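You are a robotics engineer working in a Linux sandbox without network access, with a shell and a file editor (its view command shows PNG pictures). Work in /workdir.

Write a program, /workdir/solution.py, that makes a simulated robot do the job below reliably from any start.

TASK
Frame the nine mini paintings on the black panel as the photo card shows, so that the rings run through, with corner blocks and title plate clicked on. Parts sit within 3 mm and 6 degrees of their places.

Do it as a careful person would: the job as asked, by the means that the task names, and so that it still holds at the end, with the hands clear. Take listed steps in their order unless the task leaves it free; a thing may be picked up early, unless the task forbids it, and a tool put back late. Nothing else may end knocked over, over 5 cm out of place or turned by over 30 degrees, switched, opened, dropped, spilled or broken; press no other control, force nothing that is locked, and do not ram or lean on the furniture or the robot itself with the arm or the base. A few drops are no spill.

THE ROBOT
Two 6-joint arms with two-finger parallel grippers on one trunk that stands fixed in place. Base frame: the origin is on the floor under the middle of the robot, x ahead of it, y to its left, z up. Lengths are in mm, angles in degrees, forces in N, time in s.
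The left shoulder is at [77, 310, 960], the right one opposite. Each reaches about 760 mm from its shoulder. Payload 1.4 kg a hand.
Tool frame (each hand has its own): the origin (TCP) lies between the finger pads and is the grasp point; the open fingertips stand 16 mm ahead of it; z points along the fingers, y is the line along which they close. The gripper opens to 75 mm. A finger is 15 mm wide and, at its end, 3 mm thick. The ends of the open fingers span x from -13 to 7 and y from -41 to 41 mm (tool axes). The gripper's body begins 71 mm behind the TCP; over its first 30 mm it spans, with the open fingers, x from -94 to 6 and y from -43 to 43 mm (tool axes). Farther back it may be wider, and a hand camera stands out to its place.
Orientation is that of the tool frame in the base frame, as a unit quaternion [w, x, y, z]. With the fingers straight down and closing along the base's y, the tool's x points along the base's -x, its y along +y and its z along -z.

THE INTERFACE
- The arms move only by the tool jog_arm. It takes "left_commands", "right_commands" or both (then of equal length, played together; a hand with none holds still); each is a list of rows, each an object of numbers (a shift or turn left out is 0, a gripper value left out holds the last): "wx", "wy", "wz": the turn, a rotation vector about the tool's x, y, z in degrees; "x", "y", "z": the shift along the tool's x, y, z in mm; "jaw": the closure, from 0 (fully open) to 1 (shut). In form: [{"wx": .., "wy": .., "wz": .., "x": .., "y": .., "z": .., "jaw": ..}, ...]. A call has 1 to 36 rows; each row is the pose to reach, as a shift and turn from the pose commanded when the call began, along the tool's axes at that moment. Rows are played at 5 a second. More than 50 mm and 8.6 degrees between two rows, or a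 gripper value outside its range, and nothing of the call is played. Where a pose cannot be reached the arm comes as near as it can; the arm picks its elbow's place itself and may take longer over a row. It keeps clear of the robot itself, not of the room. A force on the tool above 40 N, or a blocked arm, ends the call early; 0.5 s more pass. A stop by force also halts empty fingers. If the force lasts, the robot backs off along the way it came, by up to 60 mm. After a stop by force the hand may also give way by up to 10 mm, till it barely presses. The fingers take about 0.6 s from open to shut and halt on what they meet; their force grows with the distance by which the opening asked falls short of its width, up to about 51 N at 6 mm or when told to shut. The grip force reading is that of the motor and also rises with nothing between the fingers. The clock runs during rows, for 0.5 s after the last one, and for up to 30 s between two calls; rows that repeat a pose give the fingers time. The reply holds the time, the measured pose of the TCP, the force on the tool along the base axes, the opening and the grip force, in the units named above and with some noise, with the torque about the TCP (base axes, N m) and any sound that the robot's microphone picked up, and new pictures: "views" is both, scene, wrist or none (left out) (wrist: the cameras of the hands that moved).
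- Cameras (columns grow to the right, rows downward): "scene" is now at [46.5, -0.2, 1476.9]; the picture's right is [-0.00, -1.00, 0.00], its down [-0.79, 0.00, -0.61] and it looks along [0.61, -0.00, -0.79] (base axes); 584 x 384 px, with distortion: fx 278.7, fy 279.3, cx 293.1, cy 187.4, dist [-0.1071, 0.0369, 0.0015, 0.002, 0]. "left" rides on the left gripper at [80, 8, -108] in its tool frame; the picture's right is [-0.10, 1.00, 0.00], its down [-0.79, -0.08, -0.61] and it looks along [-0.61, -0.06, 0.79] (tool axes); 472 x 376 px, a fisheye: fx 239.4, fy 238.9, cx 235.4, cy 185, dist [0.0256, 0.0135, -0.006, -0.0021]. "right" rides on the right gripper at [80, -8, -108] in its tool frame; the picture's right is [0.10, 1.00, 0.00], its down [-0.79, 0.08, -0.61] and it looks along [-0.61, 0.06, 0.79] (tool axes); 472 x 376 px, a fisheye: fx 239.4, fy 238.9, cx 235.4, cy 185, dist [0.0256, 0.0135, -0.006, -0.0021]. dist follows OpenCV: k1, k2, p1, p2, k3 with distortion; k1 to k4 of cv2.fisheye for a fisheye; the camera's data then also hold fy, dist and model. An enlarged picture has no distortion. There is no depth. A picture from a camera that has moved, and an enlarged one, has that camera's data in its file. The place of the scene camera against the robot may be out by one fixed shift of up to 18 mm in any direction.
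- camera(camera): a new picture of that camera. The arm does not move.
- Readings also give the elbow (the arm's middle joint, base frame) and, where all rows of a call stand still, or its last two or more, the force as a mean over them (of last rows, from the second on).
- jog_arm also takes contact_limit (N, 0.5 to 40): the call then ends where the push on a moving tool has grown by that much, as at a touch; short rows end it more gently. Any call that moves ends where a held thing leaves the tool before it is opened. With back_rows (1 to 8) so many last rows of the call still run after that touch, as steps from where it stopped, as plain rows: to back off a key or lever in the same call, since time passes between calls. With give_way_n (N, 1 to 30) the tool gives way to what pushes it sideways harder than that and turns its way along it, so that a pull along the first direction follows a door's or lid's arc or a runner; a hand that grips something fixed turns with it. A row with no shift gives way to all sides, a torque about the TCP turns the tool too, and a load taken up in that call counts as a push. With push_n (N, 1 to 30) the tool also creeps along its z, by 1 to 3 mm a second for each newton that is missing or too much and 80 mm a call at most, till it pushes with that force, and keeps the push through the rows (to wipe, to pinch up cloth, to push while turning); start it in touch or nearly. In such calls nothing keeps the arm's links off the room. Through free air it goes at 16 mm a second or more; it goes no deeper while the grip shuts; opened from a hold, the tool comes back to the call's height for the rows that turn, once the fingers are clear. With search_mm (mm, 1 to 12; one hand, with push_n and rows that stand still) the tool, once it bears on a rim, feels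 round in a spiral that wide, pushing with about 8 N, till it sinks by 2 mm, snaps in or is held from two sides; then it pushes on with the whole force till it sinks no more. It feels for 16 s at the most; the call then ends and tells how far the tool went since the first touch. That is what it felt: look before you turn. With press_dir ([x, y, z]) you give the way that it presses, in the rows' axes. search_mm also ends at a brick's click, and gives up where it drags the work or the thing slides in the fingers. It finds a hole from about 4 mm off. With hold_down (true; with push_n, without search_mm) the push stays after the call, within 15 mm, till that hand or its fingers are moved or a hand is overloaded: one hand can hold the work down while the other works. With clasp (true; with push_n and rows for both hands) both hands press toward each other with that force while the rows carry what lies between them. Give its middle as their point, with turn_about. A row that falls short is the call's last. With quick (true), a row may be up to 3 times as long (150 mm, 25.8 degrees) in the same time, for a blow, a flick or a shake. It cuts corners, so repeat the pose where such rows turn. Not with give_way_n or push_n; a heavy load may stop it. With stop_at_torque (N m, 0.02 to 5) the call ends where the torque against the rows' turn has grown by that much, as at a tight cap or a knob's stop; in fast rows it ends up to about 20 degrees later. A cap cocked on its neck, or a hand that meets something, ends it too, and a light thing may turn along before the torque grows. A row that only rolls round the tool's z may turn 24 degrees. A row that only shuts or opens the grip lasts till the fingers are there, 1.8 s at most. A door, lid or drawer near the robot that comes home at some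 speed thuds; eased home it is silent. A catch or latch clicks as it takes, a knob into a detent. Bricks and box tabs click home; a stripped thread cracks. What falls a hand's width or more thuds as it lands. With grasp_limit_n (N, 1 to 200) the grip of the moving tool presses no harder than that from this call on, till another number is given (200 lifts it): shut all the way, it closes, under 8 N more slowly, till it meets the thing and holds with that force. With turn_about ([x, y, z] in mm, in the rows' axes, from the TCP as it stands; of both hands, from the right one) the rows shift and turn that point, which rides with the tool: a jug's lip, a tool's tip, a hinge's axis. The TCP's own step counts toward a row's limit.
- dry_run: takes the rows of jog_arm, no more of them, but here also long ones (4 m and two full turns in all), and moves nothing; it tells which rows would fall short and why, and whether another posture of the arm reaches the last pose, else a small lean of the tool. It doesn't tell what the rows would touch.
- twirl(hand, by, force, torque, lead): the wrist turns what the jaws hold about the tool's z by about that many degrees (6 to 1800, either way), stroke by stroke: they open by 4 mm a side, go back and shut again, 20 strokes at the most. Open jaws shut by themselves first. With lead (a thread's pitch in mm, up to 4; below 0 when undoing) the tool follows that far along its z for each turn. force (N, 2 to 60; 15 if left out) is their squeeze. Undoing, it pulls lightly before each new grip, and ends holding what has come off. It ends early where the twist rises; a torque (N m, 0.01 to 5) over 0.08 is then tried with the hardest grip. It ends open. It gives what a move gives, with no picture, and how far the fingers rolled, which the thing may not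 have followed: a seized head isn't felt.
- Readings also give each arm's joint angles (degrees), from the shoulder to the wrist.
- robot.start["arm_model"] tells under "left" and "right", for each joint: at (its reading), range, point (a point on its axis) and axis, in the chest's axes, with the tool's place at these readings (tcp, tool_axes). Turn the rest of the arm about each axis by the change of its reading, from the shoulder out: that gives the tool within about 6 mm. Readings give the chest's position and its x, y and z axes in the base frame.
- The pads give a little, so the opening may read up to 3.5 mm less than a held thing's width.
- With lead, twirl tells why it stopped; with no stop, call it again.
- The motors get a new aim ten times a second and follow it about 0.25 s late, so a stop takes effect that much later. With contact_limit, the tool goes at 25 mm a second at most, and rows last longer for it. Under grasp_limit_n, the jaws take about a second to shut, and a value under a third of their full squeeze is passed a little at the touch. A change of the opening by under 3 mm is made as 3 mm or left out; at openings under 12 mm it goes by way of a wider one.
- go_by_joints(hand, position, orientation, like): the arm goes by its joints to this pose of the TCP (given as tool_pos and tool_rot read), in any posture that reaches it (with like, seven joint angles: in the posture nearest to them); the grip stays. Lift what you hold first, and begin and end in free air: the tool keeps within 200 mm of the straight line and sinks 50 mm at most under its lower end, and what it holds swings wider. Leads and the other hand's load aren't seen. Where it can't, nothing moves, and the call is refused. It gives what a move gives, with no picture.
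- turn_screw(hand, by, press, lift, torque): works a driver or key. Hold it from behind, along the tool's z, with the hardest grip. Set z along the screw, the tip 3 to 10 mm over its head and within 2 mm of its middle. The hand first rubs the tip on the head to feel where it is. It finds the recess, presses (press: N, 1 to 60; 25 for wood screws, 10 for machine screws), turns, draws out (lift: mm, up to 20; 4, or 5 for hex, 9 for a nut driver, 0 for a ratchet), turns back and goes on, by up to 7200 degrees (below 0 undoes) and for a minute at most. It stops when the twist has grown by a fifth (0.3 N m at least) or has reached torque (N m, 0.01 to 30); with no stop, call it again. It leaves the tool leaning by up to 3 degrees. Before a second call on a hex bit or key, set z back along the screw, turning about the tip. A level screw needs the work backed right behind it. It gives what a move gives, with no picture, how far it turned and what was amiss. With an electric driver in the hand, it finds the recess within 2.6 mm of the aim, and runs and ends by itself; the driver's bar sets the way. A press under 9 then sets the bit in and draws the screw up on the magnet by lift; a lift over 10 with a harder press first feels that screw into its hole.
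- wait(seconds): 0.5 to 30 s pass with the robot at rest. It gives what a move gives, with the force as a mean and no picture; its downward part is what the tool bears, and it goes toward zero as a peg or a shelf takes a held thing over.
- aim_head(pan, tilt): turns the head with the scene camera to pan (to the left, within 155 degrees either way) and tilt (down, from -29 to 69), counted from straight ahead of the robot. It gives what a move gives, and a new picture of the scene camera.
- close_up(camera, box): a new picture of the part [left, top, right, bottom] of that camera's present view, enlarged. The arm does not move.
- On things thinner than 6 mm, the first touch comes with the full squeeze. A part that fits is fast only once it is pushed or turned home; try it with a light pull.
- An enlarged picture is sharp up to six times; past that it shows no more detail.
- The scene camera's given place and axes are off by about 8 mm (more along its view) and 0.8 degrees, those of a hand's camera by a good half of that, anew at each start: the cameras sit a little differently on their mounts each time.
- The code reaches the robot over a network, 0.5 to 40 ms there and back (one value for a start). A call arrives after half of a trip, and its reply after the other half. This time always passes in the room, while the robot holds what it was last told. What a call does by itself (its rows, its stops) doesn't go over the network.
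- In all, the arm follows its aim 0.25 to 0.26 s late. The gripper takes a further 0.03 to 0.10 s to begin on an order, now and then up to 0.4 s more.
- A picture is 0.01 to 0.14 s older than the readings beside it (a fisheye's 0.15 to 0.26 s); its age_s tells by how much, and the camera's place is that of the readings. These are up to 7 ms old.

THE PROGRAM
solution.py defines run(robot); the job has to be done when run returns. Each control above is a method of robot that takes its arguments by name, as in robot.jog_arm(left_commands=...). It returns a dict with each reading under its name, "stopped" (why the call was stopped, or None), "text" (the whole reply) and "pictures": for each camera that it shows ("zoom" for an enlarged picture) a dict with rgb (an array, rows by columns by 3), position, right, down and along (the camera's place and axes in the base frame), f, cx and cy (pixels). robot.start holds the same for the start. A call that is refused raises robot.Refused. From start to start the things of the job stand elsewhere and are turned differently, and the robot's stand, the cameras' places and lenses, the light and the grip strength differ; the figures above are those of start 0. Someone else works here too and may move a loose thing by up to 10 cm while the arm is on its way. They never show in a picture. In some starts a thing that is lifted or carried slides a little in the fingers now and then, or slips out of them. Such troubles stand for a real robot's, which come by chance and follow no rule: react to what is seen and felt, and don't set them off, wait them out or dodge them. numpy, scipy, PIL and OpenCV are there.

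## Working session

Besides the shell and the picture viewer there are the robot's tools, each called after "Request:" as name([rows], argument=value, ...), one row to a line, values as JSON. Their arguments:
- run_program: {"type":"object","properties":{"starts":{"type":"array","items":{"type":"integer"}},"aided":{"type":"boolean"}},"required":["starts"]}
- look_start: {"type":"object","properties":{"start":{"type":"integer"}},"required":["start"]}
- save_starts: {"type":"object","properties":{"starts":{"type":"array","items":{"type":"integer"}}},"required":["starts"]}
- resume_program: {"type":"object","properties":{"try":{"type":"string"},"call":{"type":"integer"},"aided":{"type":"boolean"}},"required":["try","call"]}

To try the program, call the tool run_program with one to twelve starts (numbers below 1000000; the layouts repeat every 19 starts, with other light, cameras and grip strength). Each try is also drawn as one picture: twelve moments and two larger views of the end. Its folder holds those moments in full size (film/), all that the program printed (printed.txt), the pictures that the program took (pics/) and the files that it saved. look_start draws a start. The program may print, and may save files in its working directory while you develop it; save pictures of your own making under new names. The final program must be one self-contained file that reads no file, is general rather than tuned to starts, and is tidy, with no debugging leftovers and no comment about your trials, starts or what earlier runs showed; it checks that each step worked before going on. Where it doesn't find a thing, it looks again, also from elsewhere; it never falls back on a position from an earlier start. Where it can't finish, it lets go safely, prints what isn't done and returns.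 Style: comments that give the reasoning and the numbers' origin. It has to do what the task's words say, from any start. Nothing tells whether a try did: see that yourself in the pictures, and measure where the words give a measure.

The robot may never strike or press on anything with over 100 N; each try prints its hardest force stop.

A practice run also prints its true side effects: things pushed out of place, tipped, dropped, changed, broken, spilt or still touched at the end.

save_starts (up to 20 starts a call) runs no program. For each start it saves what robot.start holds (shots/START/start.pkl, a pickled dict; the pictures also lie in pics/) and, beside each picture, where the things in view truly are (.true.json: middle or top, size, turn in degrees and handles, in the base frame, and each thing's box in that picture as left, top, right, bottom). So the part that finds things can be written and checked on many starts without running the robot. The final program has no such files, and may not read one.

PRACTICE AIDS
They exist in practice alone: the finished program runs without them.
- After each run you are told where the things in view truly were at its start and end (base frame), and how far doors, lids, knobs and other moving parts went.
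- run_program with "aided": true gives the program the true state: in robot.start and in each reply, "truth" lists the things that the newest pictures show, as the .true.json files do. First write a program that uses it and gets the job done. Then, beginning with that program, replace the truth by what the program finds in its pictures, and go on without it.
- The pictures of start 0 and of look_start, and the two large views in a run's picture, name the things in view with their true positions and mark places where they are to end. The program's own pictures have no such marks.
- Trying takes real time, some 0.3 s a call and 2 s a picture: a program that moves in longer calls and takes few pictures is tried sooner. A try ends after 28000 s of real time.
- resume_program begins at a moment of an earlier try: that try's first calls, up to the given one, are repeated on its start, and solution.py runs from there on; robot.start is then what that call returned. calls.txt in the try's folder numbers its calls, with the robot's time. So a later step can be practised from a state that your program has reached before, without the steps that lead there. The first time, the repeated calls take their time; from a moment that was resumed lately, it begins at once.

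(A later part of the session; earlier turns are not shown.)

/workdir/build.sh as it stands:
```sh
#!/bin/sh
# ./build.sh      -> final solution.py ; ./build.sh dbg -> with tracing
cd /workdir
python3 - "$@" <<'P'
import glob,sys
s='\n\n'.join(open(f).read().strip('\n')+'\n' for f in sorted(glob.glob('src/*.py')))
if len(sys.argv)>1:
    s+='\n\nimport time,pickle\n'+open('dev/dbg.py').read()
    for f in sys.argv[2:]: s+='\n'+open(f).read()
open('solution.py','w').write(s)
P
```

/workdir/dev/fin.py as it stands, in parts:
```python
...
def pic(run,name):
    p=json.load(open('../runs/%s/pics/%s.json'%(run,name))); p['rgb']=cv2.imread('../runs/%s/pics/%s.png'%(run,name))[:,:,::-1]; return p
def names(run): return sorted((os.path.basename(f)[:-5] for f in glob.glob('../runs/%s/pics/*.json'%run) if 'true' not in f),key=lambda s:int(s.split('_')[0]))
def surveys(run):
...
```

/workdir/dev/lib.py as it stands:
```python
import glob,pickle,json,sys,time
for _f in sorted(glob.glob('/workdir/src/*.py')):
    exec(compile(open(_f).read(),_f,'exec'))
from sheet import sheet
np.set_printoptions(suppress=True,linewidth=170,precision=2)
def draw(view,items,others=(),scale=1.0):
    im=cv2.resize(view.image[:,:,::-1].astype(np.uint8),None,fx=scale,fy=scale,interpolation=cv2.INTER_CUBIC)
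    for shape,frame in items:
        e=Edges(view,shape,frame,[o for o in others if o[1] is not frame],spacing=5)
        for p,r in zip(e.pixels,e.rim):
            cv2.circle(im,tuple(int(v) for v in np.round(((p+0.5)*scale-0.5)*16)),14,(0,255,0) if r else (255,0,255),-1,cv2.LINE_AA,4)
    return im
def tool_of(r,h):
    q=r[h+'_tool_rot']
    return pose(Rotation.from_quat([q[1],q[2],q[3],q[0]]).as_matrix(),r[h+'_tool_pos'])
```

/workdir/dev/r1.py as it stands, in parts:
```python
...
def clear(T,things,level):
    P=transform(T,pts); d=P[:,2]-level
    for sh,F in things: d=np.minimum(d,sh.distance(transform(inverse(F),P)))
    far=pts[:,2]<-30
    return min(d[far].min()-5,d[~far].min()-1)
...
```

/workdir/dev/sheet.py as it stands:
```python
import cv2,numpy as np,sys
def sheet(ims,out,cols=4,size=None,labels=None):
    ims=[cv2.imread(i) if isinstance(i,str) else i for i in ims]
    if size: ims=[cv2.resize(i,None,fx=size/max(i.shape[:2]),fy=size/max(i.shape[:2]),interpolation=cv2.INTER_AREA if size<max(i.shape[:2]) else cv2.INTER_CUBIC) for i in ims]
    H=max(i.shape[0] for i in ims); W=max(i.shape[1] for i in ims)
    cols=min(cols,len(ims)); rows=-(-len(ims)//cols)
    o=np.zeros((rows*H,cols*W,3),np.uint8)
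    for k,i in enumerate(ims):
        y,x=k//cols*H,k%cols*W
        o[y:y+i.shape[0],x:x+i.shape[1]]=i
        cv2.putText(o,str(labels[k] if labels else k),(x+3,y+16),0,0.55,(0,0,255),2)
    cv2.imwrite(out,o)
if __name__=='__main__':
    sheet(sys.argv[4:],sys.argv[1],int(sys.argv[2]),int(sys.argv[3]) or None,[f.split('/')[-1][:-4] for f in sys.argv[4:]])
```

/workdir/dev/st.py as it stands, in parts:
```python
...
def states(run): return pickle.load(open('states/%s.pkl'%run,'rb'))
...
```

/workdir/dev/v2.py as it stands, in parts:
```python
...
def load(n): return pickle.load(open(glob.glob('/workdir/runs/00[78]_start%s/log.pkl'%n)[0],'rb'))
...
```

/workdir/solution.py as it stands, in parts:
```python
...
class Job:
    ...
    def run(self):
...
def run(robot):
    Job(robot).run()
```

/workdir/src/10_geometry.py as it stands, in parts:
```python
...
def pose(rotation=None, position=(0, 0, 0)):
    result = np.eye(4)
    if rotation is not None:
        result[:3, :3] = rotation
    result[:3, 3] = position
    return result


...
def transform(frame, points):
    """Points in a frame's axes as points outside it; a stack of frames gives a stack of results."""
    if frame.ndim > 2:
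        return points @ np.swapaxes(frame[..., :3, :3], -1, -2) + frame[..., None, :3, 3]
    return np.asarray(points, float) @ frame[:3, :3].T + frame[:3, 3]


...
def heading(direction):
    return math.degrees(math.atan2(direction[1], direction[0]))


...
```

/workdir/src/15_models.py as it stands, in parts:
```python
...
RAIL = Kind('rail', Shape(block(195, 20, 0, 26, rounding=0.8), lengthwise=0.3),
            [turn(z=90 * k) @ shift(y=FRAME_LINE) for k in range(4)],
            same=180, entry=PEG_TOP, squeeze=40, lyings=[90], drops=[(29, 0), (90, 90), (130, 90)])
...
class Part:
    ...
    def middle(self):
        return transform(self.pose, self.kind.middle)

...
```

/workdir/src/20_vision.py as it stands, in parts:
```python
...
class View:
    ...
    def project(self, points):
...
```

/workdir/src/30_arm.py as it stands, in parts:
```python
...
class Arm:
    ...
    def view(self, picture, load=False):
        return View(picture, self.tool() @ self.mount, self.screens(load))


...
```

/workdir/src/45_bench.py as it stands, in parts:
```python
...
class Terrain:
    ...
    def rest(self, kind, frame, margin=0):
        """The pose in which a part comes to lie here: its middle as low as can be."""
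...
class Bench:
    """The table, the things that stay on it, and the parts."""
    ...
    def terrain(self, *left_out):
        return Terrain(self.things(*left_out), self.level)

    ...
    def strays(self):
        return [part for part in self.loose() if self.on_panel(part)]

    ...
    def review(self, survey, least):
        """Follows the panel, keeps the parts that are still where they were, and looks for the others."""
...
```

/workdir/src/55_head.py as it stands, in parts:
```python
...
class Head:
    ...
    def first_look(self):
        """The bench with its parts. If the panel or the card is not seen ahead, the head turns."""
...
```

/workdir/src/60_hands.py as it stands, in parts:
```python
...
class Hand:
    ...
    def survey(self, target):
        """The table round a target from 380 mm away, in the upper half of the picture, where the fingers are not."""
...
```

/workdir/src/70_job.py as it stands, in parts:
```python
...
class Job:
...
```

```bash
cd /workdir && cut -c1-170 runs/061_start122/trace.txt | grep -v "  loc\|  load\|   seat"; python3 - <<'E'
import pickle
S=[s for s in pickle.load(open('/workdir/runs/060_start122/states.pkl','rb')) if s['call']<=750][-1]
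print([(p['kind'][:4],p['cell'],p['seat'],p['home'],p['pose'][:3,3].round().tolist()) for p in S['parts'] if p['seat'] is None or p['kind'][0]=='c'])
E
./build.sh; awk 'length>120' solution.py; grep -c "_say\|_restore" solution.py; timeout 400 python3 dev/replay2.py 025_start54 2>&1 | tail -3
```

```text
   0     0 STEP corner block [ 410.6 -416.   795.9] right cost 19.3 lean -10 seat None [ 400.  -175.9  802.6] real 1210
   8  1426   lower short 0.2 F [-0.3  0.1  1.4]
   9  1428   shut 26 25.5
  16  1438   lower short 2.0 F [-1.7 -1.2  4.1]
  27  1450 survey 18 new ['corner block'] panel [415.9  66.9 772.6] -178.6 edge [282.4  70.3 760.9]
  27  1450   home pa8:0.81/0.1/0.4 pa3:0.95/0.4/0.4 pa1:0.97/0.8/0.1 pa4:0.93/0.4/0.2 pa7:0.81/0.4/0.2 pa5:0.83/0.4/0.4 pa0:0.96/0.7/0.1 pa6:0.83/0.9/0.3 ra1:0.95/0.5/0.0
  27  1450 STEP corner block [ 399.7 -197.5  783.1] left cost 7.9 lean -45 seat None [400.  295.  769.9] real 1256
  37  1468   lower short -0.6 F [-0.7  0.6  0.3]
  38  1470   shut 34 33.3
  45  1482   lower short -0.1 F [ 0.5 -1.  -0.9]
  47  1484 STEP corner block [400.  295.  769.9] left cost 0.1 lean 0 seat 2 [-111. -111.    0.] real 1290
  54  1492   lower short 0.5 F [0.3 1.2 0.8]
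  55  1494   shut 34 33.3
  74  1511   lower short 1.3 F [-0.3 -0.5  0.7]
  80  1516   SITS corner block True s0.66 n95/3 0.65[-0.3  1.5 -0.9  0.5  0.7  0.3] 0.66[-0.4 -0.5  1.6 -0.5 -0.3  0. ] 0.44[-0.6  1.6  7.  -0.8  0.6  0.2]
  85  1523    ! ['heard: snap']
  86  1525   PRESS corner block True
  93  1530 survey 18 new [] panel [415.9  66.8 772.6] -178.6 edge [282.4  70.3 760.9]
  93  1530   home pa8:0.81/0.1/0.5 pa3:0.95/0.3/0.3 pa1:0.97/0.8/0.2 pa4:0.93/0.4/0.4 pa7:0.81/0.4/0.2 pa5:0.84/0.5/0.4 pa0:0.96/0.7/0.1 pa6:0.84/0.9/0.3 ra1:0.93/0.4/0.0
  93  1530 END real 1353
[('pain', 2, None, False, [548.0, 409.0, 770.0]), ('corn', None, 1, True, [529.0, -42.0, 773.0]), ('corn', None, None, False, [411.0, -416.0, 796.0]), ('corn', None, None, False, [307.0, -48.0, 773.0]), ('corn', None, 3, True, [302.0, 174.0, 773.0])]
0
025_start54 diverged 129 257
```

Request:
run_program(starts=[127,128,129,130,132])

```text
start 127: the program crashed; ended at 319 s after 176 calls; force stops 0; side effects: none; picture: runs/062_start127/film.png
truly, at the start (base frame, mm): backing panel middle [568.0, -10.0, 754.0], turned -90.0 degrees; mini painting middle [326.0, 259.0, 754.0], turned 94.0 degrees; mini painting middle [626.0, 277.0, 757.0], turned -52.0 degrees; mini painting middle [599.0, 173.0, 757.0], turned 141.0 degrees; mini painting middle [357.0, 354.0, 757.0], turned -69.0 degrees; mini painting middle [467.0, 177.0, 757.0], turned 32.0 degrees; mini painting middle [437.0, 510.0, 748.0], turned -43.0 degrees; mini painting middle [536.0, 503.0, 748.0], turned -116.0 degrees; mini painting middle [364.0, 143.0, 756.0], turned -53.0 degrees; mini painting middle [492.0, 276.0, 757.0], turned 92.0 degrees; frame rail middle [533.0, -210.0, 762.0],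 turned 0.0 degrees; frame rail middle [533.0, -260.0, 762.0], turned 0.0 degrees; frame rail middle [533.0, -310.0, 762.0], turned 0.0 degrees; frame rail middle [533.0, -360.0, 762.0], turned 0.0 degrees; corner block middle [420.0, -493.0, 755.0], turned 83.0 degrees; corner block middle [727.0, -444.0, 757.0], turned 174.0 degrees
truly, at the end (base frame, mm): backing panel middle [568.0, -10.0, 754.0], turned -90.0 degrees; mini painting middle [326.0, 259.0, 754.0], turned 94.0 degrees; mini painting middle [626.0, 277.0, 757.0], turned -52.0 degrees; mini painting middle [599.0, 173.0, 757.0], turned 141.0 degrees; mini painting middle [357.0, 354.0, 757.0], turned -69.0 degrees; mini painting middle [467.0, 177.0, 757.0], turned 32.0 degrees; mini painting middle [437.0, 510.0, 748.0], turned -43.0 degrees; mini painting middle [536.0, 503.0, 748.0], turned -116.0 degrees; mini painting middle [364.0, 143.0, 756.0], turned -53.0 degrees; mini painting middle [492.0, 276.0, 757.0], turned 92.0 degrees; frame rail middle [533.0, -210.0, 762.0], turned 0.0 degrees; frame rail middle [533.0, -260.0, 762.0], turned 0.0 degrees; frame rail middle [533.0, -310.0, 762.0], turned 0.0 degrees; frame rail middle [452.0, -94.0, 762.0], turned 82.0 degrees; corner block middle [420.0, -493.0, 755.0], turned 83.0 degrees; corner block middle [727.0, -444.0, 757.0], turned 174.0 degrees
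Looking again: stopped in row 16 (right hand): the held thing left the tool; the commanded pose is now the measured one
Looking again: the hand does not get to its place
Looking again: the fingers did not close on the part
Looking again: the hand does not get to its place
Looking again: the fingers did not close on the part
Looking again: the hand does not get to its place
Traceback (most recent call last):
  File "solution.py", line 2787, in run
    Job(robot).run()
    ~~~~~~~~~~~~~~^^
  File "solution.py", line 2780, in run
    self.assemble()
    ~~~~~~~~~~~~~^^
  File "solution.py", line 2753, in assemble
    self.work()
    ~~~~~~~~~^^
  File "solution.py", line 2742, in work
    idle = 0 if self.advance() else idle + 1
                ~~~~~~~~~~~~^^
  File "solution.py", line 2698, in advance
    step = clearing(bench.strays())
  File "solution.py", line 2696, in clearing
    return planner.next_step(parts, seats_on_the_way, aside=True) or nudging(parts)
                                                                     ~~~~~~~^^^^^^^
  File "solution.py", line 2693, in nudging
    return planner.next_nudge(parts) if self.nudges < self.MOST_NUDGES else None
           ~~~~~~~~~~~~~~~~~~^^^^^^^
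  File "solution.py", line 1994, in next_nudge
    step = min(map(self.nudged, parts), key=lambda step: step.cost, default=None)
  File "solution.py", line 1964, in nudged
    best, now = Step(np.inf, part), self.awkwardness(part, terrain, part.pose)
                                    ~~~~~~~~~~~~~~~~^^^^^^^^^^^^^^^^^^^^^^^^^^
  File "solution.py", line 1958, in awkwardness
    room = max(Posture(arm.base, tools[tools[:, 2, 2] < -0.75]).room.max() for arm in self.arms)
  File "solution.py", line 1958, in <genexpr>
    room = max(Posture(arm.base, tools[tools[:, 2, 2] < -0.75]).room.max() for arm in self.arms)
               ~~~~~~~~~~~~~~~~~~~~~~~~~~~~~~~~~~~~~~~~~~~~~~~~~~~~~~~~~^^
ValueError: zero-size array to reduction operation maximum which has no identity

start 128: the program ran to its end; ended at 1009 s after 789 calls; force stops 0; side effects: none; picture: runs/062_start128/film.png
truly, at the start (base frame, mm): backing panel middle [518.0, -10.0, 754.0], turned -90.0 degrees; mini painting middle [727.0, 261.0, 748.0], turned -62.0 degrees; mini painting middle [313.0, 372.0, 757.0], turned -64.0 degrees; mini painting middle [307.0, 474.0, 748.0], turned 8.0 degrees; mini painting middle [547.0, 160.0, 755.0], turned 92.0 degrees; mini painting middle [295.0, 41.0, 748.0], turned -98.0 degrees; mini painting middle [359.0, 179.0, 757.0], turned -155.0 degrees; mini painting middle [536.0, 503.0, 748.0], turned 120.0 degrees; mini painting middle [420.0, 497.0, 748.0], turned 79.0 degrees; mini painting middle [451.0, 241.0, 757.0], turned 48.0 degrees; frame rail middle [291.0, -112.0, 758.0], turned -84.0 degrees; frame rail middle [452.0, -167.0, 753.0], turned 0.0 degrees; frame rail middle [483.0, -310.0, 762.0], turned 0.0 degrees; frame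 rail middle [483.0, -360.0, 762.0], turned 0.0 degrees; corner block middle [304.0, -487.0, 757.0], turned -61.0 degrees; corner block middle [656.0, -184.0, 757.0], turned 142.0 degrees
truly, at the end (base frame, mm): backing panel middle [503.0, -4.0, 754.0], turned -89.0 degrees; mini painting middle [581.0, 61.0, 768.0], turned -89.0 degrees; mini painting middle [582.0, -4.0, 768.0], turned -89.0 degrees; mini painting middle [583.0, -68.0, 768.0], turned -89.0 degrees; mini painting middle [517.0, 60.0, 768.0], turned -89.0 degrees; mini painting middle [518.0, -4.0, 768.0], turned -89.0 degrees; mini painting middle [519.0, -68.0, 768.0], turned -89.0 degrees; mini painting middle [453.0, 59.0, 768.0], turned -89.0 degrees; mini painting middle [454.0, -5.0, 768.0], turned -89.0 degrees; mini painting middle [455.0, -69.0, 768.0], turned -89.0 degrees; frame rail middle [519.0, -115.0, 765.0], turned -179.0 degrees; frame rail middle [629.0, -3.0, 765.0], turned 91.0 degrees; frame rail middle [517.0, 107.0, 765.0], turned 0.0 degrees; frame rail middle [407.0, -5.0, 765.0], turned 91.0 degrees; corner block middle [409.0, -116.0, 770.0], turned 91.0 degrees; corner block middle [628.0, 108.0, 770.0], turned -177.0 degrees
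Done: all parts are in place.

start 129: the program ran to its end; ended at 1141 s after 948 calls; force stops 0; side effects: none; picture: runs/062_start129/film.png
truly, at the start (base frame, mm): backing panel middle [518.0, 90.0, 754.0], turned -90.0 degrees; mini painting middle [643.0, 519.0, 748.0], turned -14.0 degrees; mini painting middle [544.0, 263.0, 755.0], turned 165.0 degrees; mini painting middle [453.0, 503.0, 757.0], turned -11.0 degrees; mini painting middle [516.0, 602.0, 748.0], turned 81.0 degrees; mini painting middle [463.0, 277.0, 757.0], turned -142.0 degrees; mini painting middle [514.0, 410.0, 757.0], turned -166.0 degrees; mini painting middle [316.0, 202.0, 748.0], turned 21.0 degrees; mini painting middle [330.0, 306.0, 757.0], turned -88.0 degrees; mini painting middle [424.0, 382.0, 757.0], turned -176.0 degrees; frame rail middle [483.0, -110.0, 762.0], turned 0.0 degrees; frame rail middle [483.0, -160.0, 762.0], turned 0.0 degrees; frame rail middle [483.0, -210.0, 762.0], turned 0.0 degrees; frame rail middle [483.0, -260.0, 762.0], turned 0.0 degrees; corner block middle [323.0, -56.0, 757.0], turned 102.0 degrees; corner block middle [349.0, -323.0, 766.0], turned -146.0 degrees
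truly, at the end (base frame, mm): backing panel middle [501.0, 87.0, 754.0], turned -91.0 degrees; mini painting middle [582.0, 150.0, 768.0], turned -91.0 degrees; mini painting middle [581.0, 86.0, 768.0], turned -91.0 degrees; mini painting middle [580.0, 22.0, 768.0], turned -91.0 degrees; mini painting middle [518.0, 150.0, 768.0], turned -91.0 degrees; mini painting middle [517.0, 87.0, 768.0], turned -91.0 degrees; mini painting middle [516.0, 23.0, 768.0], turned -91.0 degrees; mini painting middle [454.0, 152.0, 768.0], turned -91.0 degrees; mini painting middle [453.0, 88.0, 768.0], turned -91.0 degrees; mini painting middle [452.0, 25.0, 768.0], turned -91.0 degrees; frame rail middle [406.0, 89.0, 765.0], turned 89.0 degrees; frame rail middle [520.0, 198.0, 765.0], turned -1.0 degrees; frame rail middle [628.0, 84.0, 765.0], turned 89.0 degrees; frame rail middle [515.0, -24.0, 765.0], turned -1.0 degrees; corner block middle [409.0, 200.0, 770.0], turned 179.0 degrees; corner block middle [404.0, -22.0, 770.0], turned -1.0 degrees
Looking again: stopped in row 4 (left hand): the held thing left the tool; the commanded pose is now the measured one
Looking again: the rail does not go onto its seat
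Looking again: stopped in row 6 (left hand): the held thing left the tool; the commanded pose is now the measured one
Looking again: stopped in row 8 (left hand): the held thing left the tool; the commanded pose is now the measured one
Done: all parts are in place.

start 130: the program ran to its end; ended at 987 s after 777 calls; force stops 0; side effects: none; picture: runs/062_start130/film.png
truly, at the start (base frame, mm): backing panel middle [534.0, 17.0, 754.0], turned -91.0 degrees; mini painting middle [524.0, 539.0, 748.0], turned 84.0 degrees; mini painting middle [415.0, 525.0, 748.0], turned -24.0 degrees; mini painting middle [450.0, 212.0, 755.0], turned 90.0 degrees; mini painting middle [534.0, 259.0, 757.0], turned 16.0 degrees; mini painting middle [366.0, 251.0, 757.0], turned -80.0 degrees; mini painting middle [631.0, 490.0, 755.0], turned -145.0 degrees; mini painting middle [689.0, 194.0, 748.0], turned 6.0 degrees; mini painting middle [363.0, 418.0, 757.0], turned -31.0 degrees; mini painting middle [493.0, 350.0, 757.0], turned 92.0 degrees; frame rail middle [516.0, -181.0, 762.0], turned -13.0 degrees; frame rail middle [568.0, -468.0, 758.0], turned 80.0 degrees; frame rail middle [536.0, -260.0, 762.0], turned 0.0 degrees; frame rail middle [536.0, -310.0, 762.0], turned 0.0 degrees; corner block middle [338.0, -84.0, 757.0], turned 10.0 degrees; corner block middle [320.0, -356.0, 757.0], turned -87.0 degrees
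truly, at the end (base frame, mm): backing panel middle [512.0, 16.0, 754.0], turned -90.0 degrees; mini painting middle [592.0, 80.0, 768.0], turned -90.0 degrees; mini painting middle [591.0, 16.0, 768.0], turned -90.0 degrees; mini painting middle [591.0, -48.0, 768.0], turned -90.0 degrees; mini painting middle [528.0, 81.0, 768.0], turned -90.0 degrees; mini painting middle [527.0, 16.0, 768.0], turned -90.0 degrees; mini painting middle [527.0, -47.0, 768.0], turned -90.0 degrees; mini painting middle [464.0, 80.0, 768.0], turned -90.0 degrees; mini painting middle [464.0, 16.0, 768.0], turned -90.0 degrees; mini painting middle [463.0, -48.0, 768.0], turned -91.0 degrees; frame rail middle [417.0, 17.0, 765.0], turned 90.0 degrees; frame rail middle [639.0, 16.0, 765.0], turned -90.0 degrees; frame rail middle [528.0, 128.0, 765.0], turned 0.0 degrees; frame rail middle [527.0, -95.0, 765.0], turned 0.0 degrees; corner block middle [416.0, -94.0, 770.0], turned -90.0 degrees; corner block middle [638.0, -95.0, 770.0], turned 180.0 degrees
Done: all parts are in place.

start 132: the program ran to its end; ended at 971 s after 778 calls; force stops 0; side effects: none; picture: runs/062_start132/film.png
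truly, at the start (base frame, mm): backing panel middle [468.0, -60.0, 754.0], turned -90.0 degrees; mini painting middle [415.0, 145.0, 757.0], turned -50.0 degrees; mini painting middle [516.0, 136.0, 757.0], turned 20.0 degrees; mini painting middle [252.0, 44.0, 748.0], turned 1.0 degrees; mini painting middle [518.0, 249.0, 757.0], turned 179.0 degrees; mini painting middle [263.0, 361.0, 757.0], turned 17.0 degrees; mini painting middle [337.0, 365.0, 757.0], turned 87.0 degrees; mini painting middle [277.0, 130.0, 757.0], turned -84.0 degrees; mini painting middle [456.0, 414.0, 753.0], turned -36.0 degrees; mini painting middle [405.0, 232.0, 757.0], turned -78.0 degrees; frame rail middle [300.0, -237.0, 762.0], turned 2.0 degrees; frame rail middle [444.0, -296.0, 762.0], turned 2.0 degrees; frame rail middle [445.0, -346.0, 762.0], turned 2.0 degrees; frame rail middle [447.0, -396.0, 762.0], turned 2.0 degrees; corner block middle [670.0, -459.0, 757.0], turned -1.0 degrees; corner block middle [440.0, -243.0, 766.0], turned 91.0 degrees
truly, at the end (base frame, mm): backing panel middle [448.0, -60.0, 754.0], turned -90.0 degrees; mini painting middle [528.0, 3.0, 768.0], turned -90.0 degrees; mini painting middle [527.0, -61.0, 768.0], turned -90.0 degrees; mini painting middle [527.0, -125.0, 768.0], turned -90.0 degrees; mini painting middle [464.0, 3.0, 768.0], turned -90.0 degrees; mini painting middle [463.0, -61.0, 768.0], turned -90.0 degrees; mini painting middle [463.0, -125.0, 768.0], turned -90.0 degrees; mini painting middle [400.0, 4.0, 768.0], turned -90.0 degrees; mini painting middle [400.0, -60.0, 768.0], turned -90.0 degrees; mini painting middle [399.0, -124.0, 768.0], turned -90.0 degrees; frame rail middle [575.0, -61.0, 765.0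], turned -90.0 degrees; frame rail middle [463.0, -171.0, 765.0], turned 0.0 degrees; frame rail middle [464.0, 51.0, 765.0], turned 0.0 degrees; frame rail middle [353.0, -60.0, 765.0], turned 90.0 degrees; corner block middle [575.0, 50.0, 770.0], turned 180.0 degrees; corner block middle [353.0, 51.0, 770.0], turned 90.0 degrees
Looking again: stopped in row 3 (right hand): the held thing left the tool; the commanded pose is now the measured one
Done: all parts are in place.
```

```bash
cd /workdir && cp solution.py dev/solution_062.py; python3 - <<'E'
import glob,os,subprocess,json
N=sorted((f for f in glob.glob('/workdir/runs/062_start127/pics/*.png')),key=lambda s:int(os.path.basename(s).split('_')[0]))
out=[]
for f in N:
    p=json.load(open(f[:-4]+'.json'))
    if p['position'][2]<1400: out.append(f)
print(len(out),[os.path.basename(f)[:3] for f in out])
subprocess.run(['python3','dev/sheet.py','view/s.jpg','6','260']+out[-30:])
E
cd dev; python3 fin.py 062
```

```text
38 ['000', '000', '016', '020', '023', '028', '032', '035', '040', '042', '046', '048', '052', '054', '059', '062', '068', '082', '086', '089', '092', '095', '108', '111', '114', '130', '133', '137', '140', '144', '156', '159', '162', '179', '182', '185', '188', '191']
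```

View /workdir/view/s.jpg

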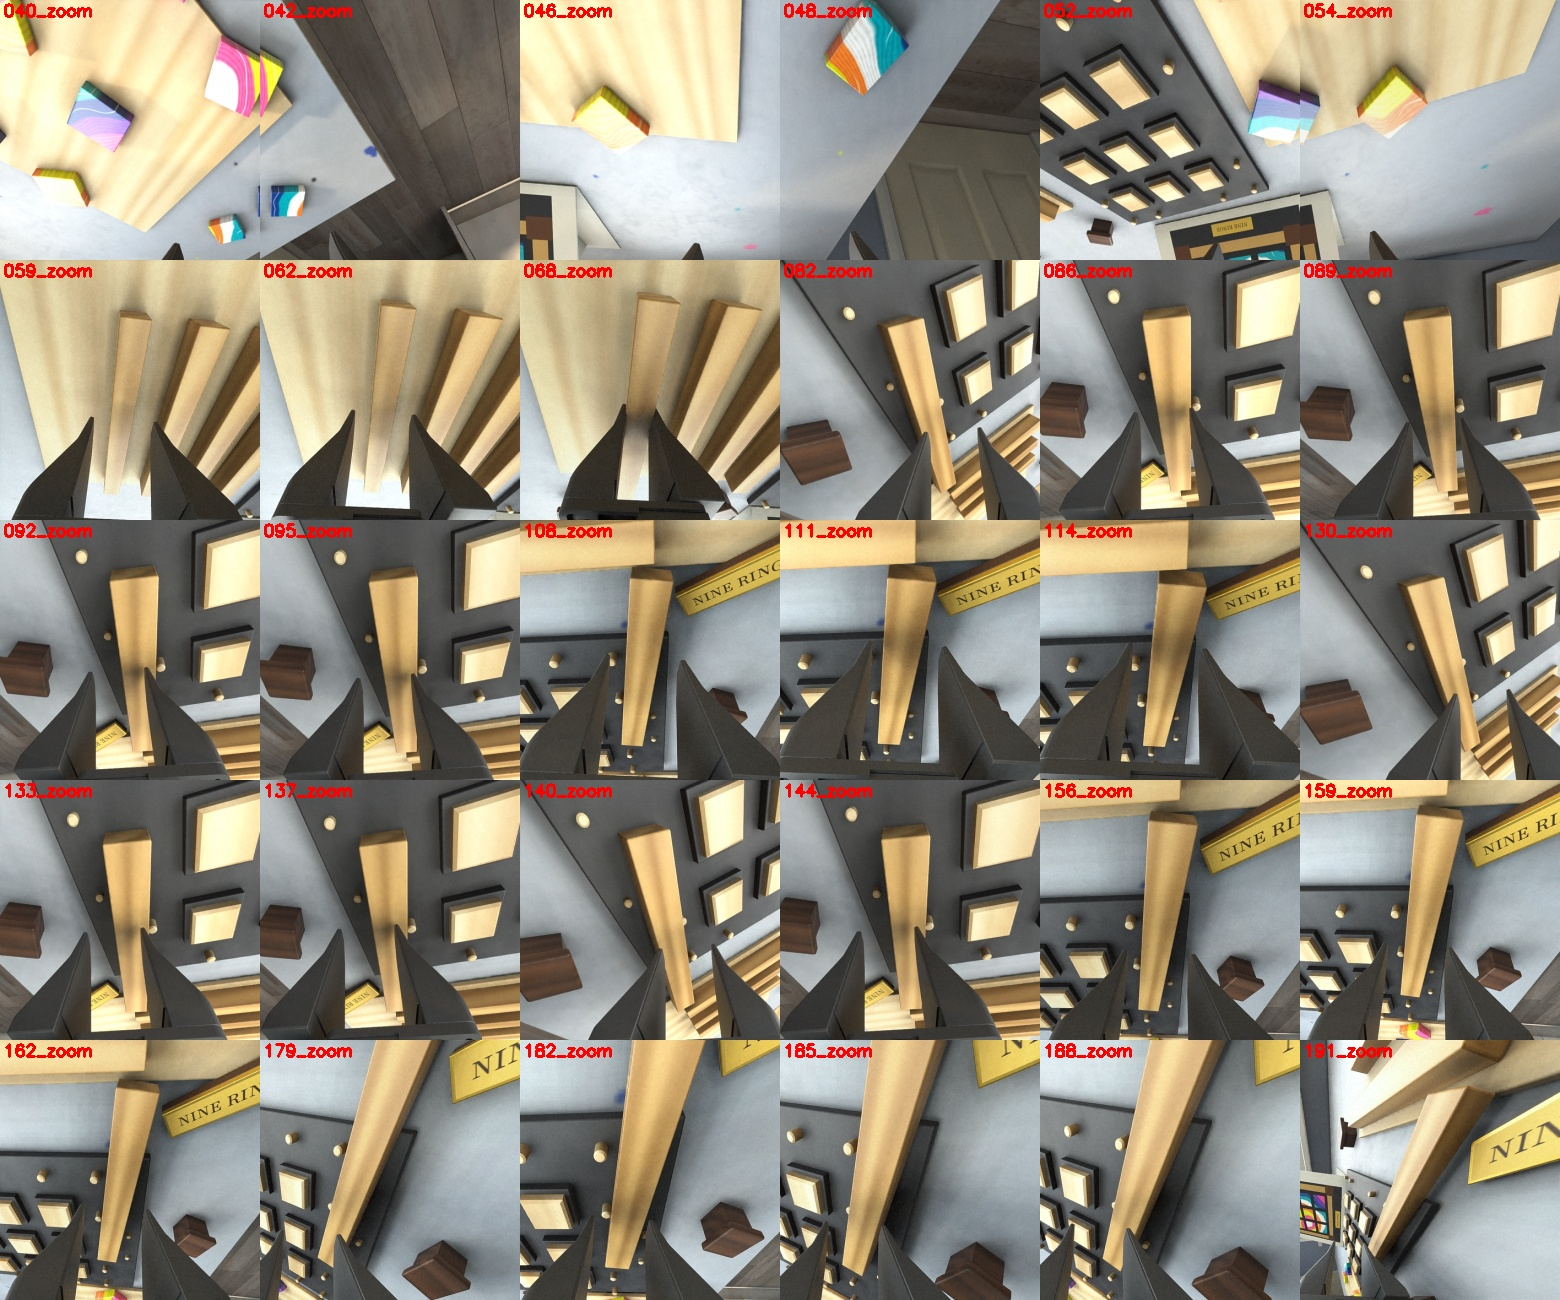

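View /workdir/view/fin.jpg

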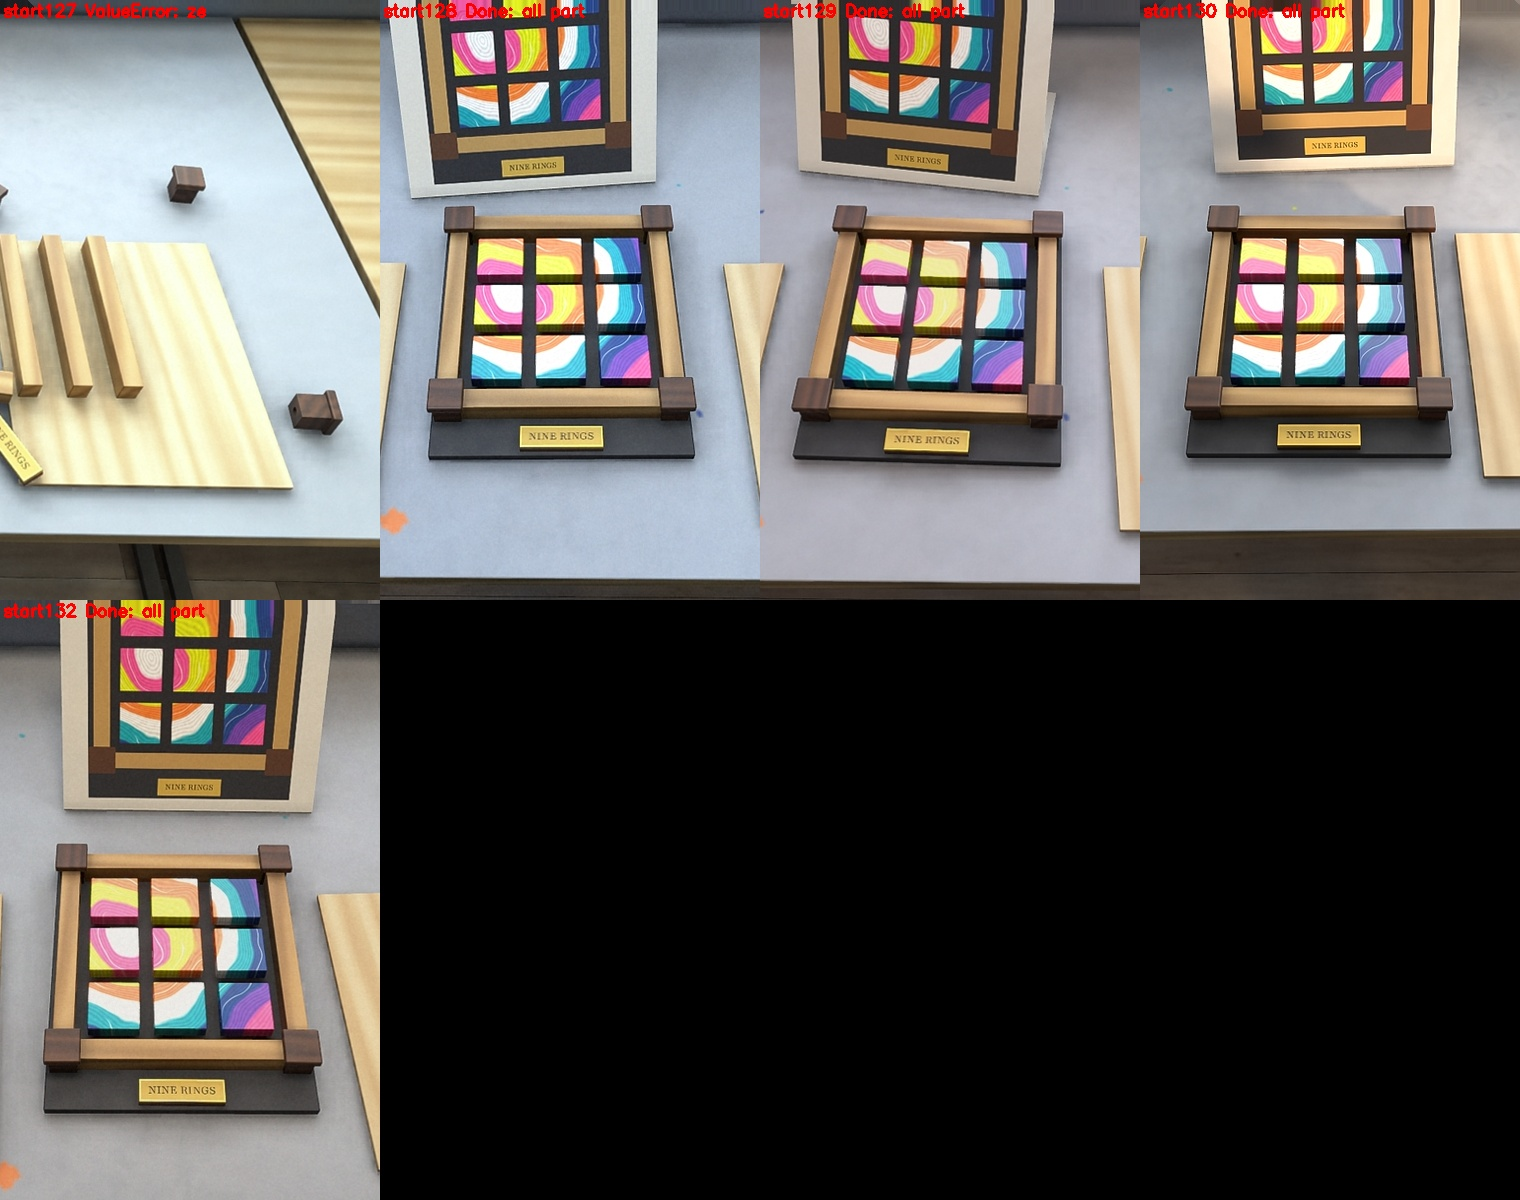

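Request:
save_starts(starts=[127])

```text
shots/127: start.pkl, pics/000_scene.true.json, pics/000_right.true.json, pics/000_left.true.json
```

```bash
cd /workdir/dev && cat > u3.py <<'E'
from lib import *
from fin import pic,surveys,names
run=sys.argv[1]; n=int(run.split('start')[1])
S=surveys(run); N=names(run); print([s[0] for s in S])
class Fake:
    class Refused(Exception): pass
    def __init__(s): s.start=pickle.load(open('/workdir/shots/%d/start.pkl'%n,'rb')); s.q=list(N[3:])
    def __getattr__(s,name):
        def f(**k): return {'pictures':{'zoom' if name=='close_up' else 'scene':pic(run,s.q.pop(0))}}
        return f
R=Fake(); job=Job(R); b=job.head.first_look()
print('panel',b.panel[:3,3], len(b.parts))
_r=refine; F=[]
def refine(shape,frame,view,*a,**k):
    f=_r(shape,frame,view,*a,**k)
    if shape is RAIL.shape and abs(transform(f.pose,RAIL.middle)[1]+94)<30: F.append((f.support,frame[2,:3],f.pose[2,:3],transform(f.pose,RAIL.middle)-(0,0,b.panel[2,3])))
    return f
for s in S[1:3]:
    F.clear(); R.q=list(s); sv=job.head.survey(b.level); b.review(sv,Bench.LIKELY)
    for f in sorted(F,key=lambda f:-f[0])[:10]: print('   %.2f'%f[0],*f[1:])
    for p in b.strays():
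        print(s[0],str(p),p.middle()-(0,0,b.panel[2,3]),p.pose[2,:3],heading(p.pose[:3,0]))
        g=b.terrain(p)
        for m in (0,-3,-4,-5,3):
            r=g.rest(p.kind,p.pose,m); print('  rest',m,transform(r,RAIL.middle)-(0,0,b.panel[2,3]),r[2,:3])
im=draw(sv.view,[(p.shape,p.pose) for p in b.strays()],scale=3); px=sv.view.project(p.middle()[None])[0]*3
cv2.imwrite('../view/s.jpg',im[int(px[1])-250:int(px[1])+250,int(px[0])-450:int(px[0])+450])
E
python3 u3.py 062_start127; sed -n 56,100p ../runs/062_start127/calls.txt | tr '\n' ';'
```

```text
['005_zoom', '073_zoom', '099_zoom', '121_zoom', '148_zoom', '170_zoom', '194_zoom']
panel [582.01 -23.88 759.28] 17
073_zoom rail [ 450.53 -107.07   15.42] [ 0.01 -0.59  0.81] 81.49595862246416
  rest 0 [ 450.53 -107.07   16.39] [ 0.   -0.58  0.81]
  rest -3 [ 450.53 -107.07   13.27] [-0.   -0.03  1.  ]
  rest -4 [ 450.53 -107.07   13.27] [-0.   -0.03  1.  ]
  rest -5 [ 450.53 -107.07   13.27] [-0.   -0.03  1.  ]
  rest 3 [ 450.53 -107.07   16.39] [ 0.   -0.58  0.81]
099_zoom rail [ 450.54 -107.24   15.4 ] [ 0.01 -0.59  0.81] 81.51536005443839
  rest 0 [ 450.54 -107.24   16.39] [-0.   -0.58  0.81]
  rest -3 [ 450.54 -107.24   13.28] [-0.   -0.03  1.  ]
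  rest -4 [ 450.54 -107.24   13.28] [-0.   -0.03  1.  ]
  rest -5 [ 450.54 -107.24   13.28] [-0.   -0.03  1.  ]
  rest 3 [ 450.54 -107.24   16.39] [-0.   -0.58  0.81]
56 136.0 s jog_arm;57 137.0 s wait;58 137.0 s close_up;59 141.0 s jog_arm;60 141.8 s jog_arm;61 147.3 s jog_arm;62 147.3 s close_up;63 147.3 s close_up;64 147.3 s close_up;65 147.3 s close_up;66 147.3 s close_up;67 147.4 s close_up;68 157.6 s jog_arm;69 158.6 s wait;70 158.6 s close_up;71 166.4 s jog_arm;72 167.4 s wait;73 167.4 s close_up;74 168.7 s jog_arm;75 169.8 s wait;76 169.8 s close_up;77 170.8 s jog_arm;78 171.8 s wait;79 171.8 s close_up;80 173.0 s jog_arm;81 174.1 s wait;82 174.1 s close_up;83 182.1 s jog_arm;84 186.8 s jog_arm;85 186.8 s close_up;86 186.8 s close_up;87 186.9 s close_up;88 186.9 s close_up;89 186.9 s close_up;90 186.9 s close_up;91 193.5 s jog_arm;92 194.5 s wait;93 194.5 s close_up;94 196.1 s jog_arm;95 197.1 s wait;96 197.1 s close_up;97 198.1 s jog_arm;98 199.1 s wait;99 199.1 s close_up;100 201.2 s jog_arm;
```

View /workdir/view/s.jpg

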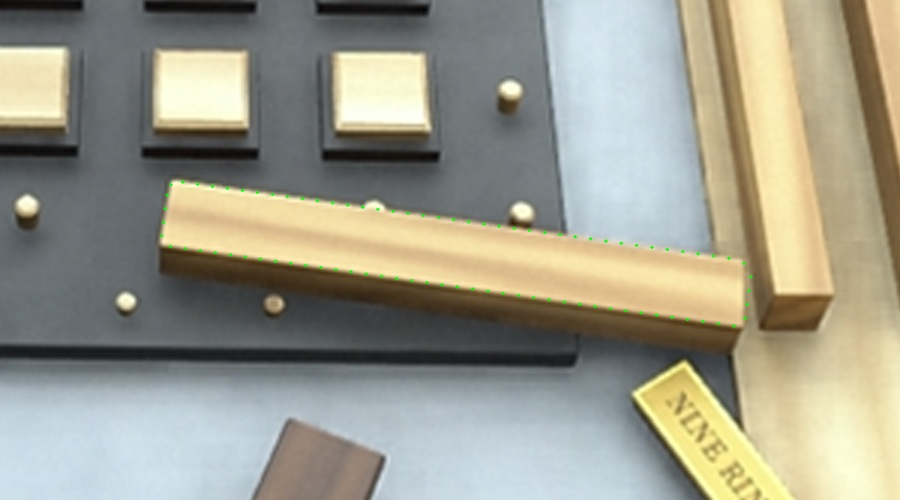

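```bash
cd /workdir/dev && sed -i 's/^_r=refine; F=\[\]/import lib; _r=refine; F=[]/; s/^for s in S\[1:3\]:/lib.refine=refine\nfor s in S[1:3]:/' u3.py && python3 u3.py 062_start127 | head -16; sed -n '/^class Edges/,$p' ../src/20_vision.py
```

```text
['005_zoom', '073_zoom', '099_zoom', '121_zoom', '148_zoom', '170_zoom', '194_zoom']
panel [582.01 -23.88 759.28] 17
   0.93 [ 0.   -0.57  0.82] [ 0.01 -0.59  0.81] [ 450.53 -107.07   15.42]
   0.88 [0. 1. 0.] [0. 1. 0.] [ 447.86 -106.54   10.  ]
   0.88 [0. 1. 0.] [0. 1. 0.] [ 447.85 -106.62   10.  ]
   0.79 [-0.1   0.99  0.06] [-0.09  1.    0.04] [ 439.77 -105.96   24.08]
   0.78 [-0.1   0.99  0.07] [-0.08  1.    0.05] [ 439.48 -106.06   24.58]
   0.77 [0.   0.45 0.89] [0.02 0.45 0.89] [ 444.61 -106.22   15.63]
   0.76 [-0.    0.9   0.45] [0.02 0.89 0.45] [ 448.24 -106.44   14.17]
   0.68 [0.   0.9  0.45] [0.01 0.9  0.44] [ 453.86 -107.6    13.98]
   0.65 [-0.11  0.97  0.2 ] [-0.1   0.98  0.17] [ 440.59 -105.92   22.62]
   0.62 [0. 1. 0.] [-0.  1.  0.] [ 458.79 -108.31   10.01]
073_zoom rail [ 450.53 -107.07   15.42] [ 0.01 -0.59  0.81] 81.49595862246416
  rest 0 [ 450.53 -107.07   16.39] [ 0.   -0.58  0.81]
  rest -3 [ 450.53 -107.07   13.27] [-0.   -0.03  1.  ]
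  rest -4 [ 450.53 -107.07   13.27] [-0.   -0.03  1.  ]
class Edges:
    """The points on a shape's edges that one view should show."""

    def __init__(self, view, shape, frame, others, spacing=6.0, border=3):
        eye = transform(inverse(frame), view.camera[:3, 3])
        points, along, weights, rim, out = shape.edges_seen(eye, spacing / view.f)
        world = transform(frame, points)
        keep = view.inside(view.project(world), border)
        keep &= (world - view.camera[:3, 3]) @ view.camera[:3, 2] > 10
        keep[keep] = ~view.hidden(world[keep], others)
        self.view, self.points, self.rim, self.weights = view, world[keep], rim[keep], weights[keep]
        self.yellow, self.pixels = shape.yellow, view.project(self.points)
        self.tangents = unit(view.project(self.points + 0.1 * along[keep] @ frame[:3, :3].T) - self.pixels)
        self.normals = self.tangents[:, ::-1] * (1, -1)
        outward = view.project(self.points + 0.1 * out[keep] @ frame[:3, :3].T) - self.pixels
        self.normals *= np.sign((self.normals * outward).sum(axis=1, keepdims=True) + 1e-12)

    def across(self, offsets):
        return self.pixels[:, None] + offsets[None, :, None] * self.normals[:, None]

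    def colours(self, offsets):
        line = self.across(offsets)
        return sample(self.view.image, np.stack([line + k * self.tangents[:, None] for k in range(-2, 3)])).mean(axis=0)

    def steps(self, reach):
        """Colour steps across the edges: their offsets in pixels and their clearness, 0 to 1."""
        offsets, colours = np.arange(-reach, reach + 1), self.colours(np.arange(-reach - 2, reach + 3))
        change = np.linalg.norm(colours[:, 2:] - colours[:, :-2], axis=2)
        before, here, after = change[:, :-2], change[:, 1:-1], change[:, 2:]
        peak = (here > before) & (here >= after) & self.view.inside(self.across(offsets), 1)
        fine = 0.5 * (before - after) / np.minimum(before - 2 * here + after, -1e-6)
        # The grain gives steps of about 6 levels. Sharpening puts a weak echo two
        # pixels beside each strong step; it is no edge.
        echo = here < 0.4 * cv2.dilate(here, np.ones((1, 7), np.uint8))
        clear = here ** 2 / (here ** 2 + 14.0 ** 2)
        if self.yellow:  # hue is blurred over some 3 pixels
            clear *= ramp(tints(self.colours(offsets - 3), self.colours(offsets + 3))[1], 0.05, 0.3)
        return offsets + np.clip(fine, -0.5, 0.5), np.where(peak & ~echo, clear, 0)

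    def jacobian(self, pivot):
        """Pixels across each edge for a shift (mm) and a turn about the pivot (degrees)."""
        by_shift = np.column_stack([((self.view.project(self.points + 0.05 * axis) - self.pixels)
                                     * self.normals).sum(axis=1) / 0.05 for axis in np.eye(3)])
        return np.hstack([by_shift, np.radians(np.cross(self.points - pivot, by_shift))])


class Fit:
    """A fitted pose, the share of its edges that was found, and how sure it is."""

    def __init__(self, frame, support=0.0, count=0, covariance=None):
        self.pose, self.support, self.count = frame, support, count
        self.covariance = np.eye(6) * 1e4 if covariance is None else covariance


def refine(shape, frame, view, spread, others=(), reaches=(10, 5, 3, 3), pivot=None, prior=None):
    """Moves a shape until its edges lie on the picture's edges.

    `spread` holds how far the prior pose may be off: three shifts and three
    turns about the pivot, along the base axes.
    """
    prior = frame if prior is None else prior
    anchor = transform(inverse(prior), prior[:3, 3] if pivot is None else pivot)
    stiffness = np.diag(1 / np.asarray(spread, float) ** 2)
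    result = Fit(frame)
    for reach in reaches:
        edges, centre = Edges(view, shape, frame, others), transform(frame, anchor)
        if len(edges.points) < 8:
            return Fit(frame)
        jacobian, (offsets, clear) = edges.jacobian(centre), edges.steps(reach)
        weights = edges.weights * sample(view.heed, edges.pixels)[:, 0]
        # Up to a third of a thing's edges may fall on those of known things by chance.
        whole = max(weights.sum(), 0.7 * edges.weights.sum())
        drift = np.r_[centre - transform(prior, anchor), rotation_vector(frame[:3, :3] @ prior[:3, :3].T)]
        step, rows = np.zeros(6), np.arange(len(weights))
        for width in np.geomspace(reach / 1.5, max(0.8, reach / 5), 7):
            misses = offsets - (jacobian @ step)[:, None]
            votes = clear * np.exp(-0.5 * (misses / width) ** 2)
            best = votes.argmax(axis=1)
            # Neighbouring points err together, so each counts as 1.5 px of error.
            trust = weights * votes[rows, best] / max(1.5, width) ** 2
            normal = jacobian.T @ (jacobian * trust[:, None]) + stiffness
            step += np.linalg.solve(normal, jacobian.T @ (trust * misses[rows, best]) - stiffness @ (drift + step))
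        frame = shift(*step[:3]) @ turn_about(step[3:], centre) @ frame
        found = (clear * np.exp(-0.5 * ((offsets - (jacobian @ step)[:, None]) / 1.2) ** 2)).max(axis=1)
        result = Fit(frame, float(weights @ found / whole), len(weights), np.linalg.inv(normal))
    return result


def edge_scores(view, pixels, normals, weights, blur):
    """Mean clearness of the edges across the normals, for each row of pixels."""
    across, down = (sample(s, pixels) for s in view.slope(blur))
    nx, ny = normals[..., :1], normals[..., 1:]
    right = ((across * nx + down * ny) ** 2).sum(axis=-1)
    wrong = ((across * ny - down * nx) ** 2).sum(axis=-1)
    clear = right / (right + 3 * wrong + 25.0 ** 2) * view.inside(pixels, 1)
    return (clear * sample(view.heed, pixels)[..., 0]) @ weights / weights.sum()


def moved_scores(view, shape, frame, moves, others=(), blur=1.2):
    """How well a shape lies on edges after each of these shifts."""
    edges = Edges(view, shape, frame, others, spacing=4.0)
    if len(edges.points) < 8:
        return np.zeros(len(moves))
    some = slice(None, None, 1 + len(edges.points) // 90)
    pixels = view.project(edges.points[some] + moves[:, None])
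    return edge_scores(view, pixels, edges.normals[some], edges.weights[some], blur)


def slide_guesses(shape, frame, view, others, angle, count=3, rolls=(0,), scales=(1,)):
    """Poses that lay the shape on edges when it is slid over the picture by up to `angle`."""
    edges = Edges(view, shape, frame, others, spacing=9.0, border=0)
    if len(edges.points) < 8:
        return [frame]
    some = slice(None, None, 1 + len(edges.points) // 160)
    points, normals, weights = edges.points[some], edges.normals[some], edges.weights[some]
    eye, middle = view.camera[:3, 3], points.mean(axis=0)
    ray = unit(middle - eye)
    first = unit(np.cross(ray, view.camera[:3, 1]))
    second = np.cross(ray, first)
    stride = max(angle / 10, math.degrees(2.5 / view.f))
    blur = round(min(5.0, max(1.5, 0.6 * math.radians(stride) * view.f)))
    ticks = np.arange(-math.ceil(angle / stride), math.ceil(angle / stride) + 1) * stride
    grid = np.array([(a, b) for a in ticks for b in ticks if math.hypot(a, b) <= angle + stride / 2])
    swings = Rotation.from_rotvec(np.radians(grid @ [first, second])).as_matrix()
    found = []
    for roll, scale in itertools.product(rolls, scales):
        change = shift(*(middle - eye) * (scale - 1)) @ turn_about(ray * roll, eye)
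        moved = np.einsum('nij,pj->npi', swings, transform(change, points) - eye) + eye
        scores = edge_scores(view, view.project(moved), normals, weights, blur)
        found += [(scores[i], grid[i], pose(swings[i], eye - swings[i] @ eye) @ change)
                  for i in np.argsort(-scores)[:25]]
    chosen = []
    for _, place, change in sorted(found, key=lambda item: -item[0]):
        if len(chosen) < count and all(length(place - other) > 1.5 * stride for other, _ in chosen):
            chosen.append((place, change))
    return [change @ frame for _, change in chosen]
```

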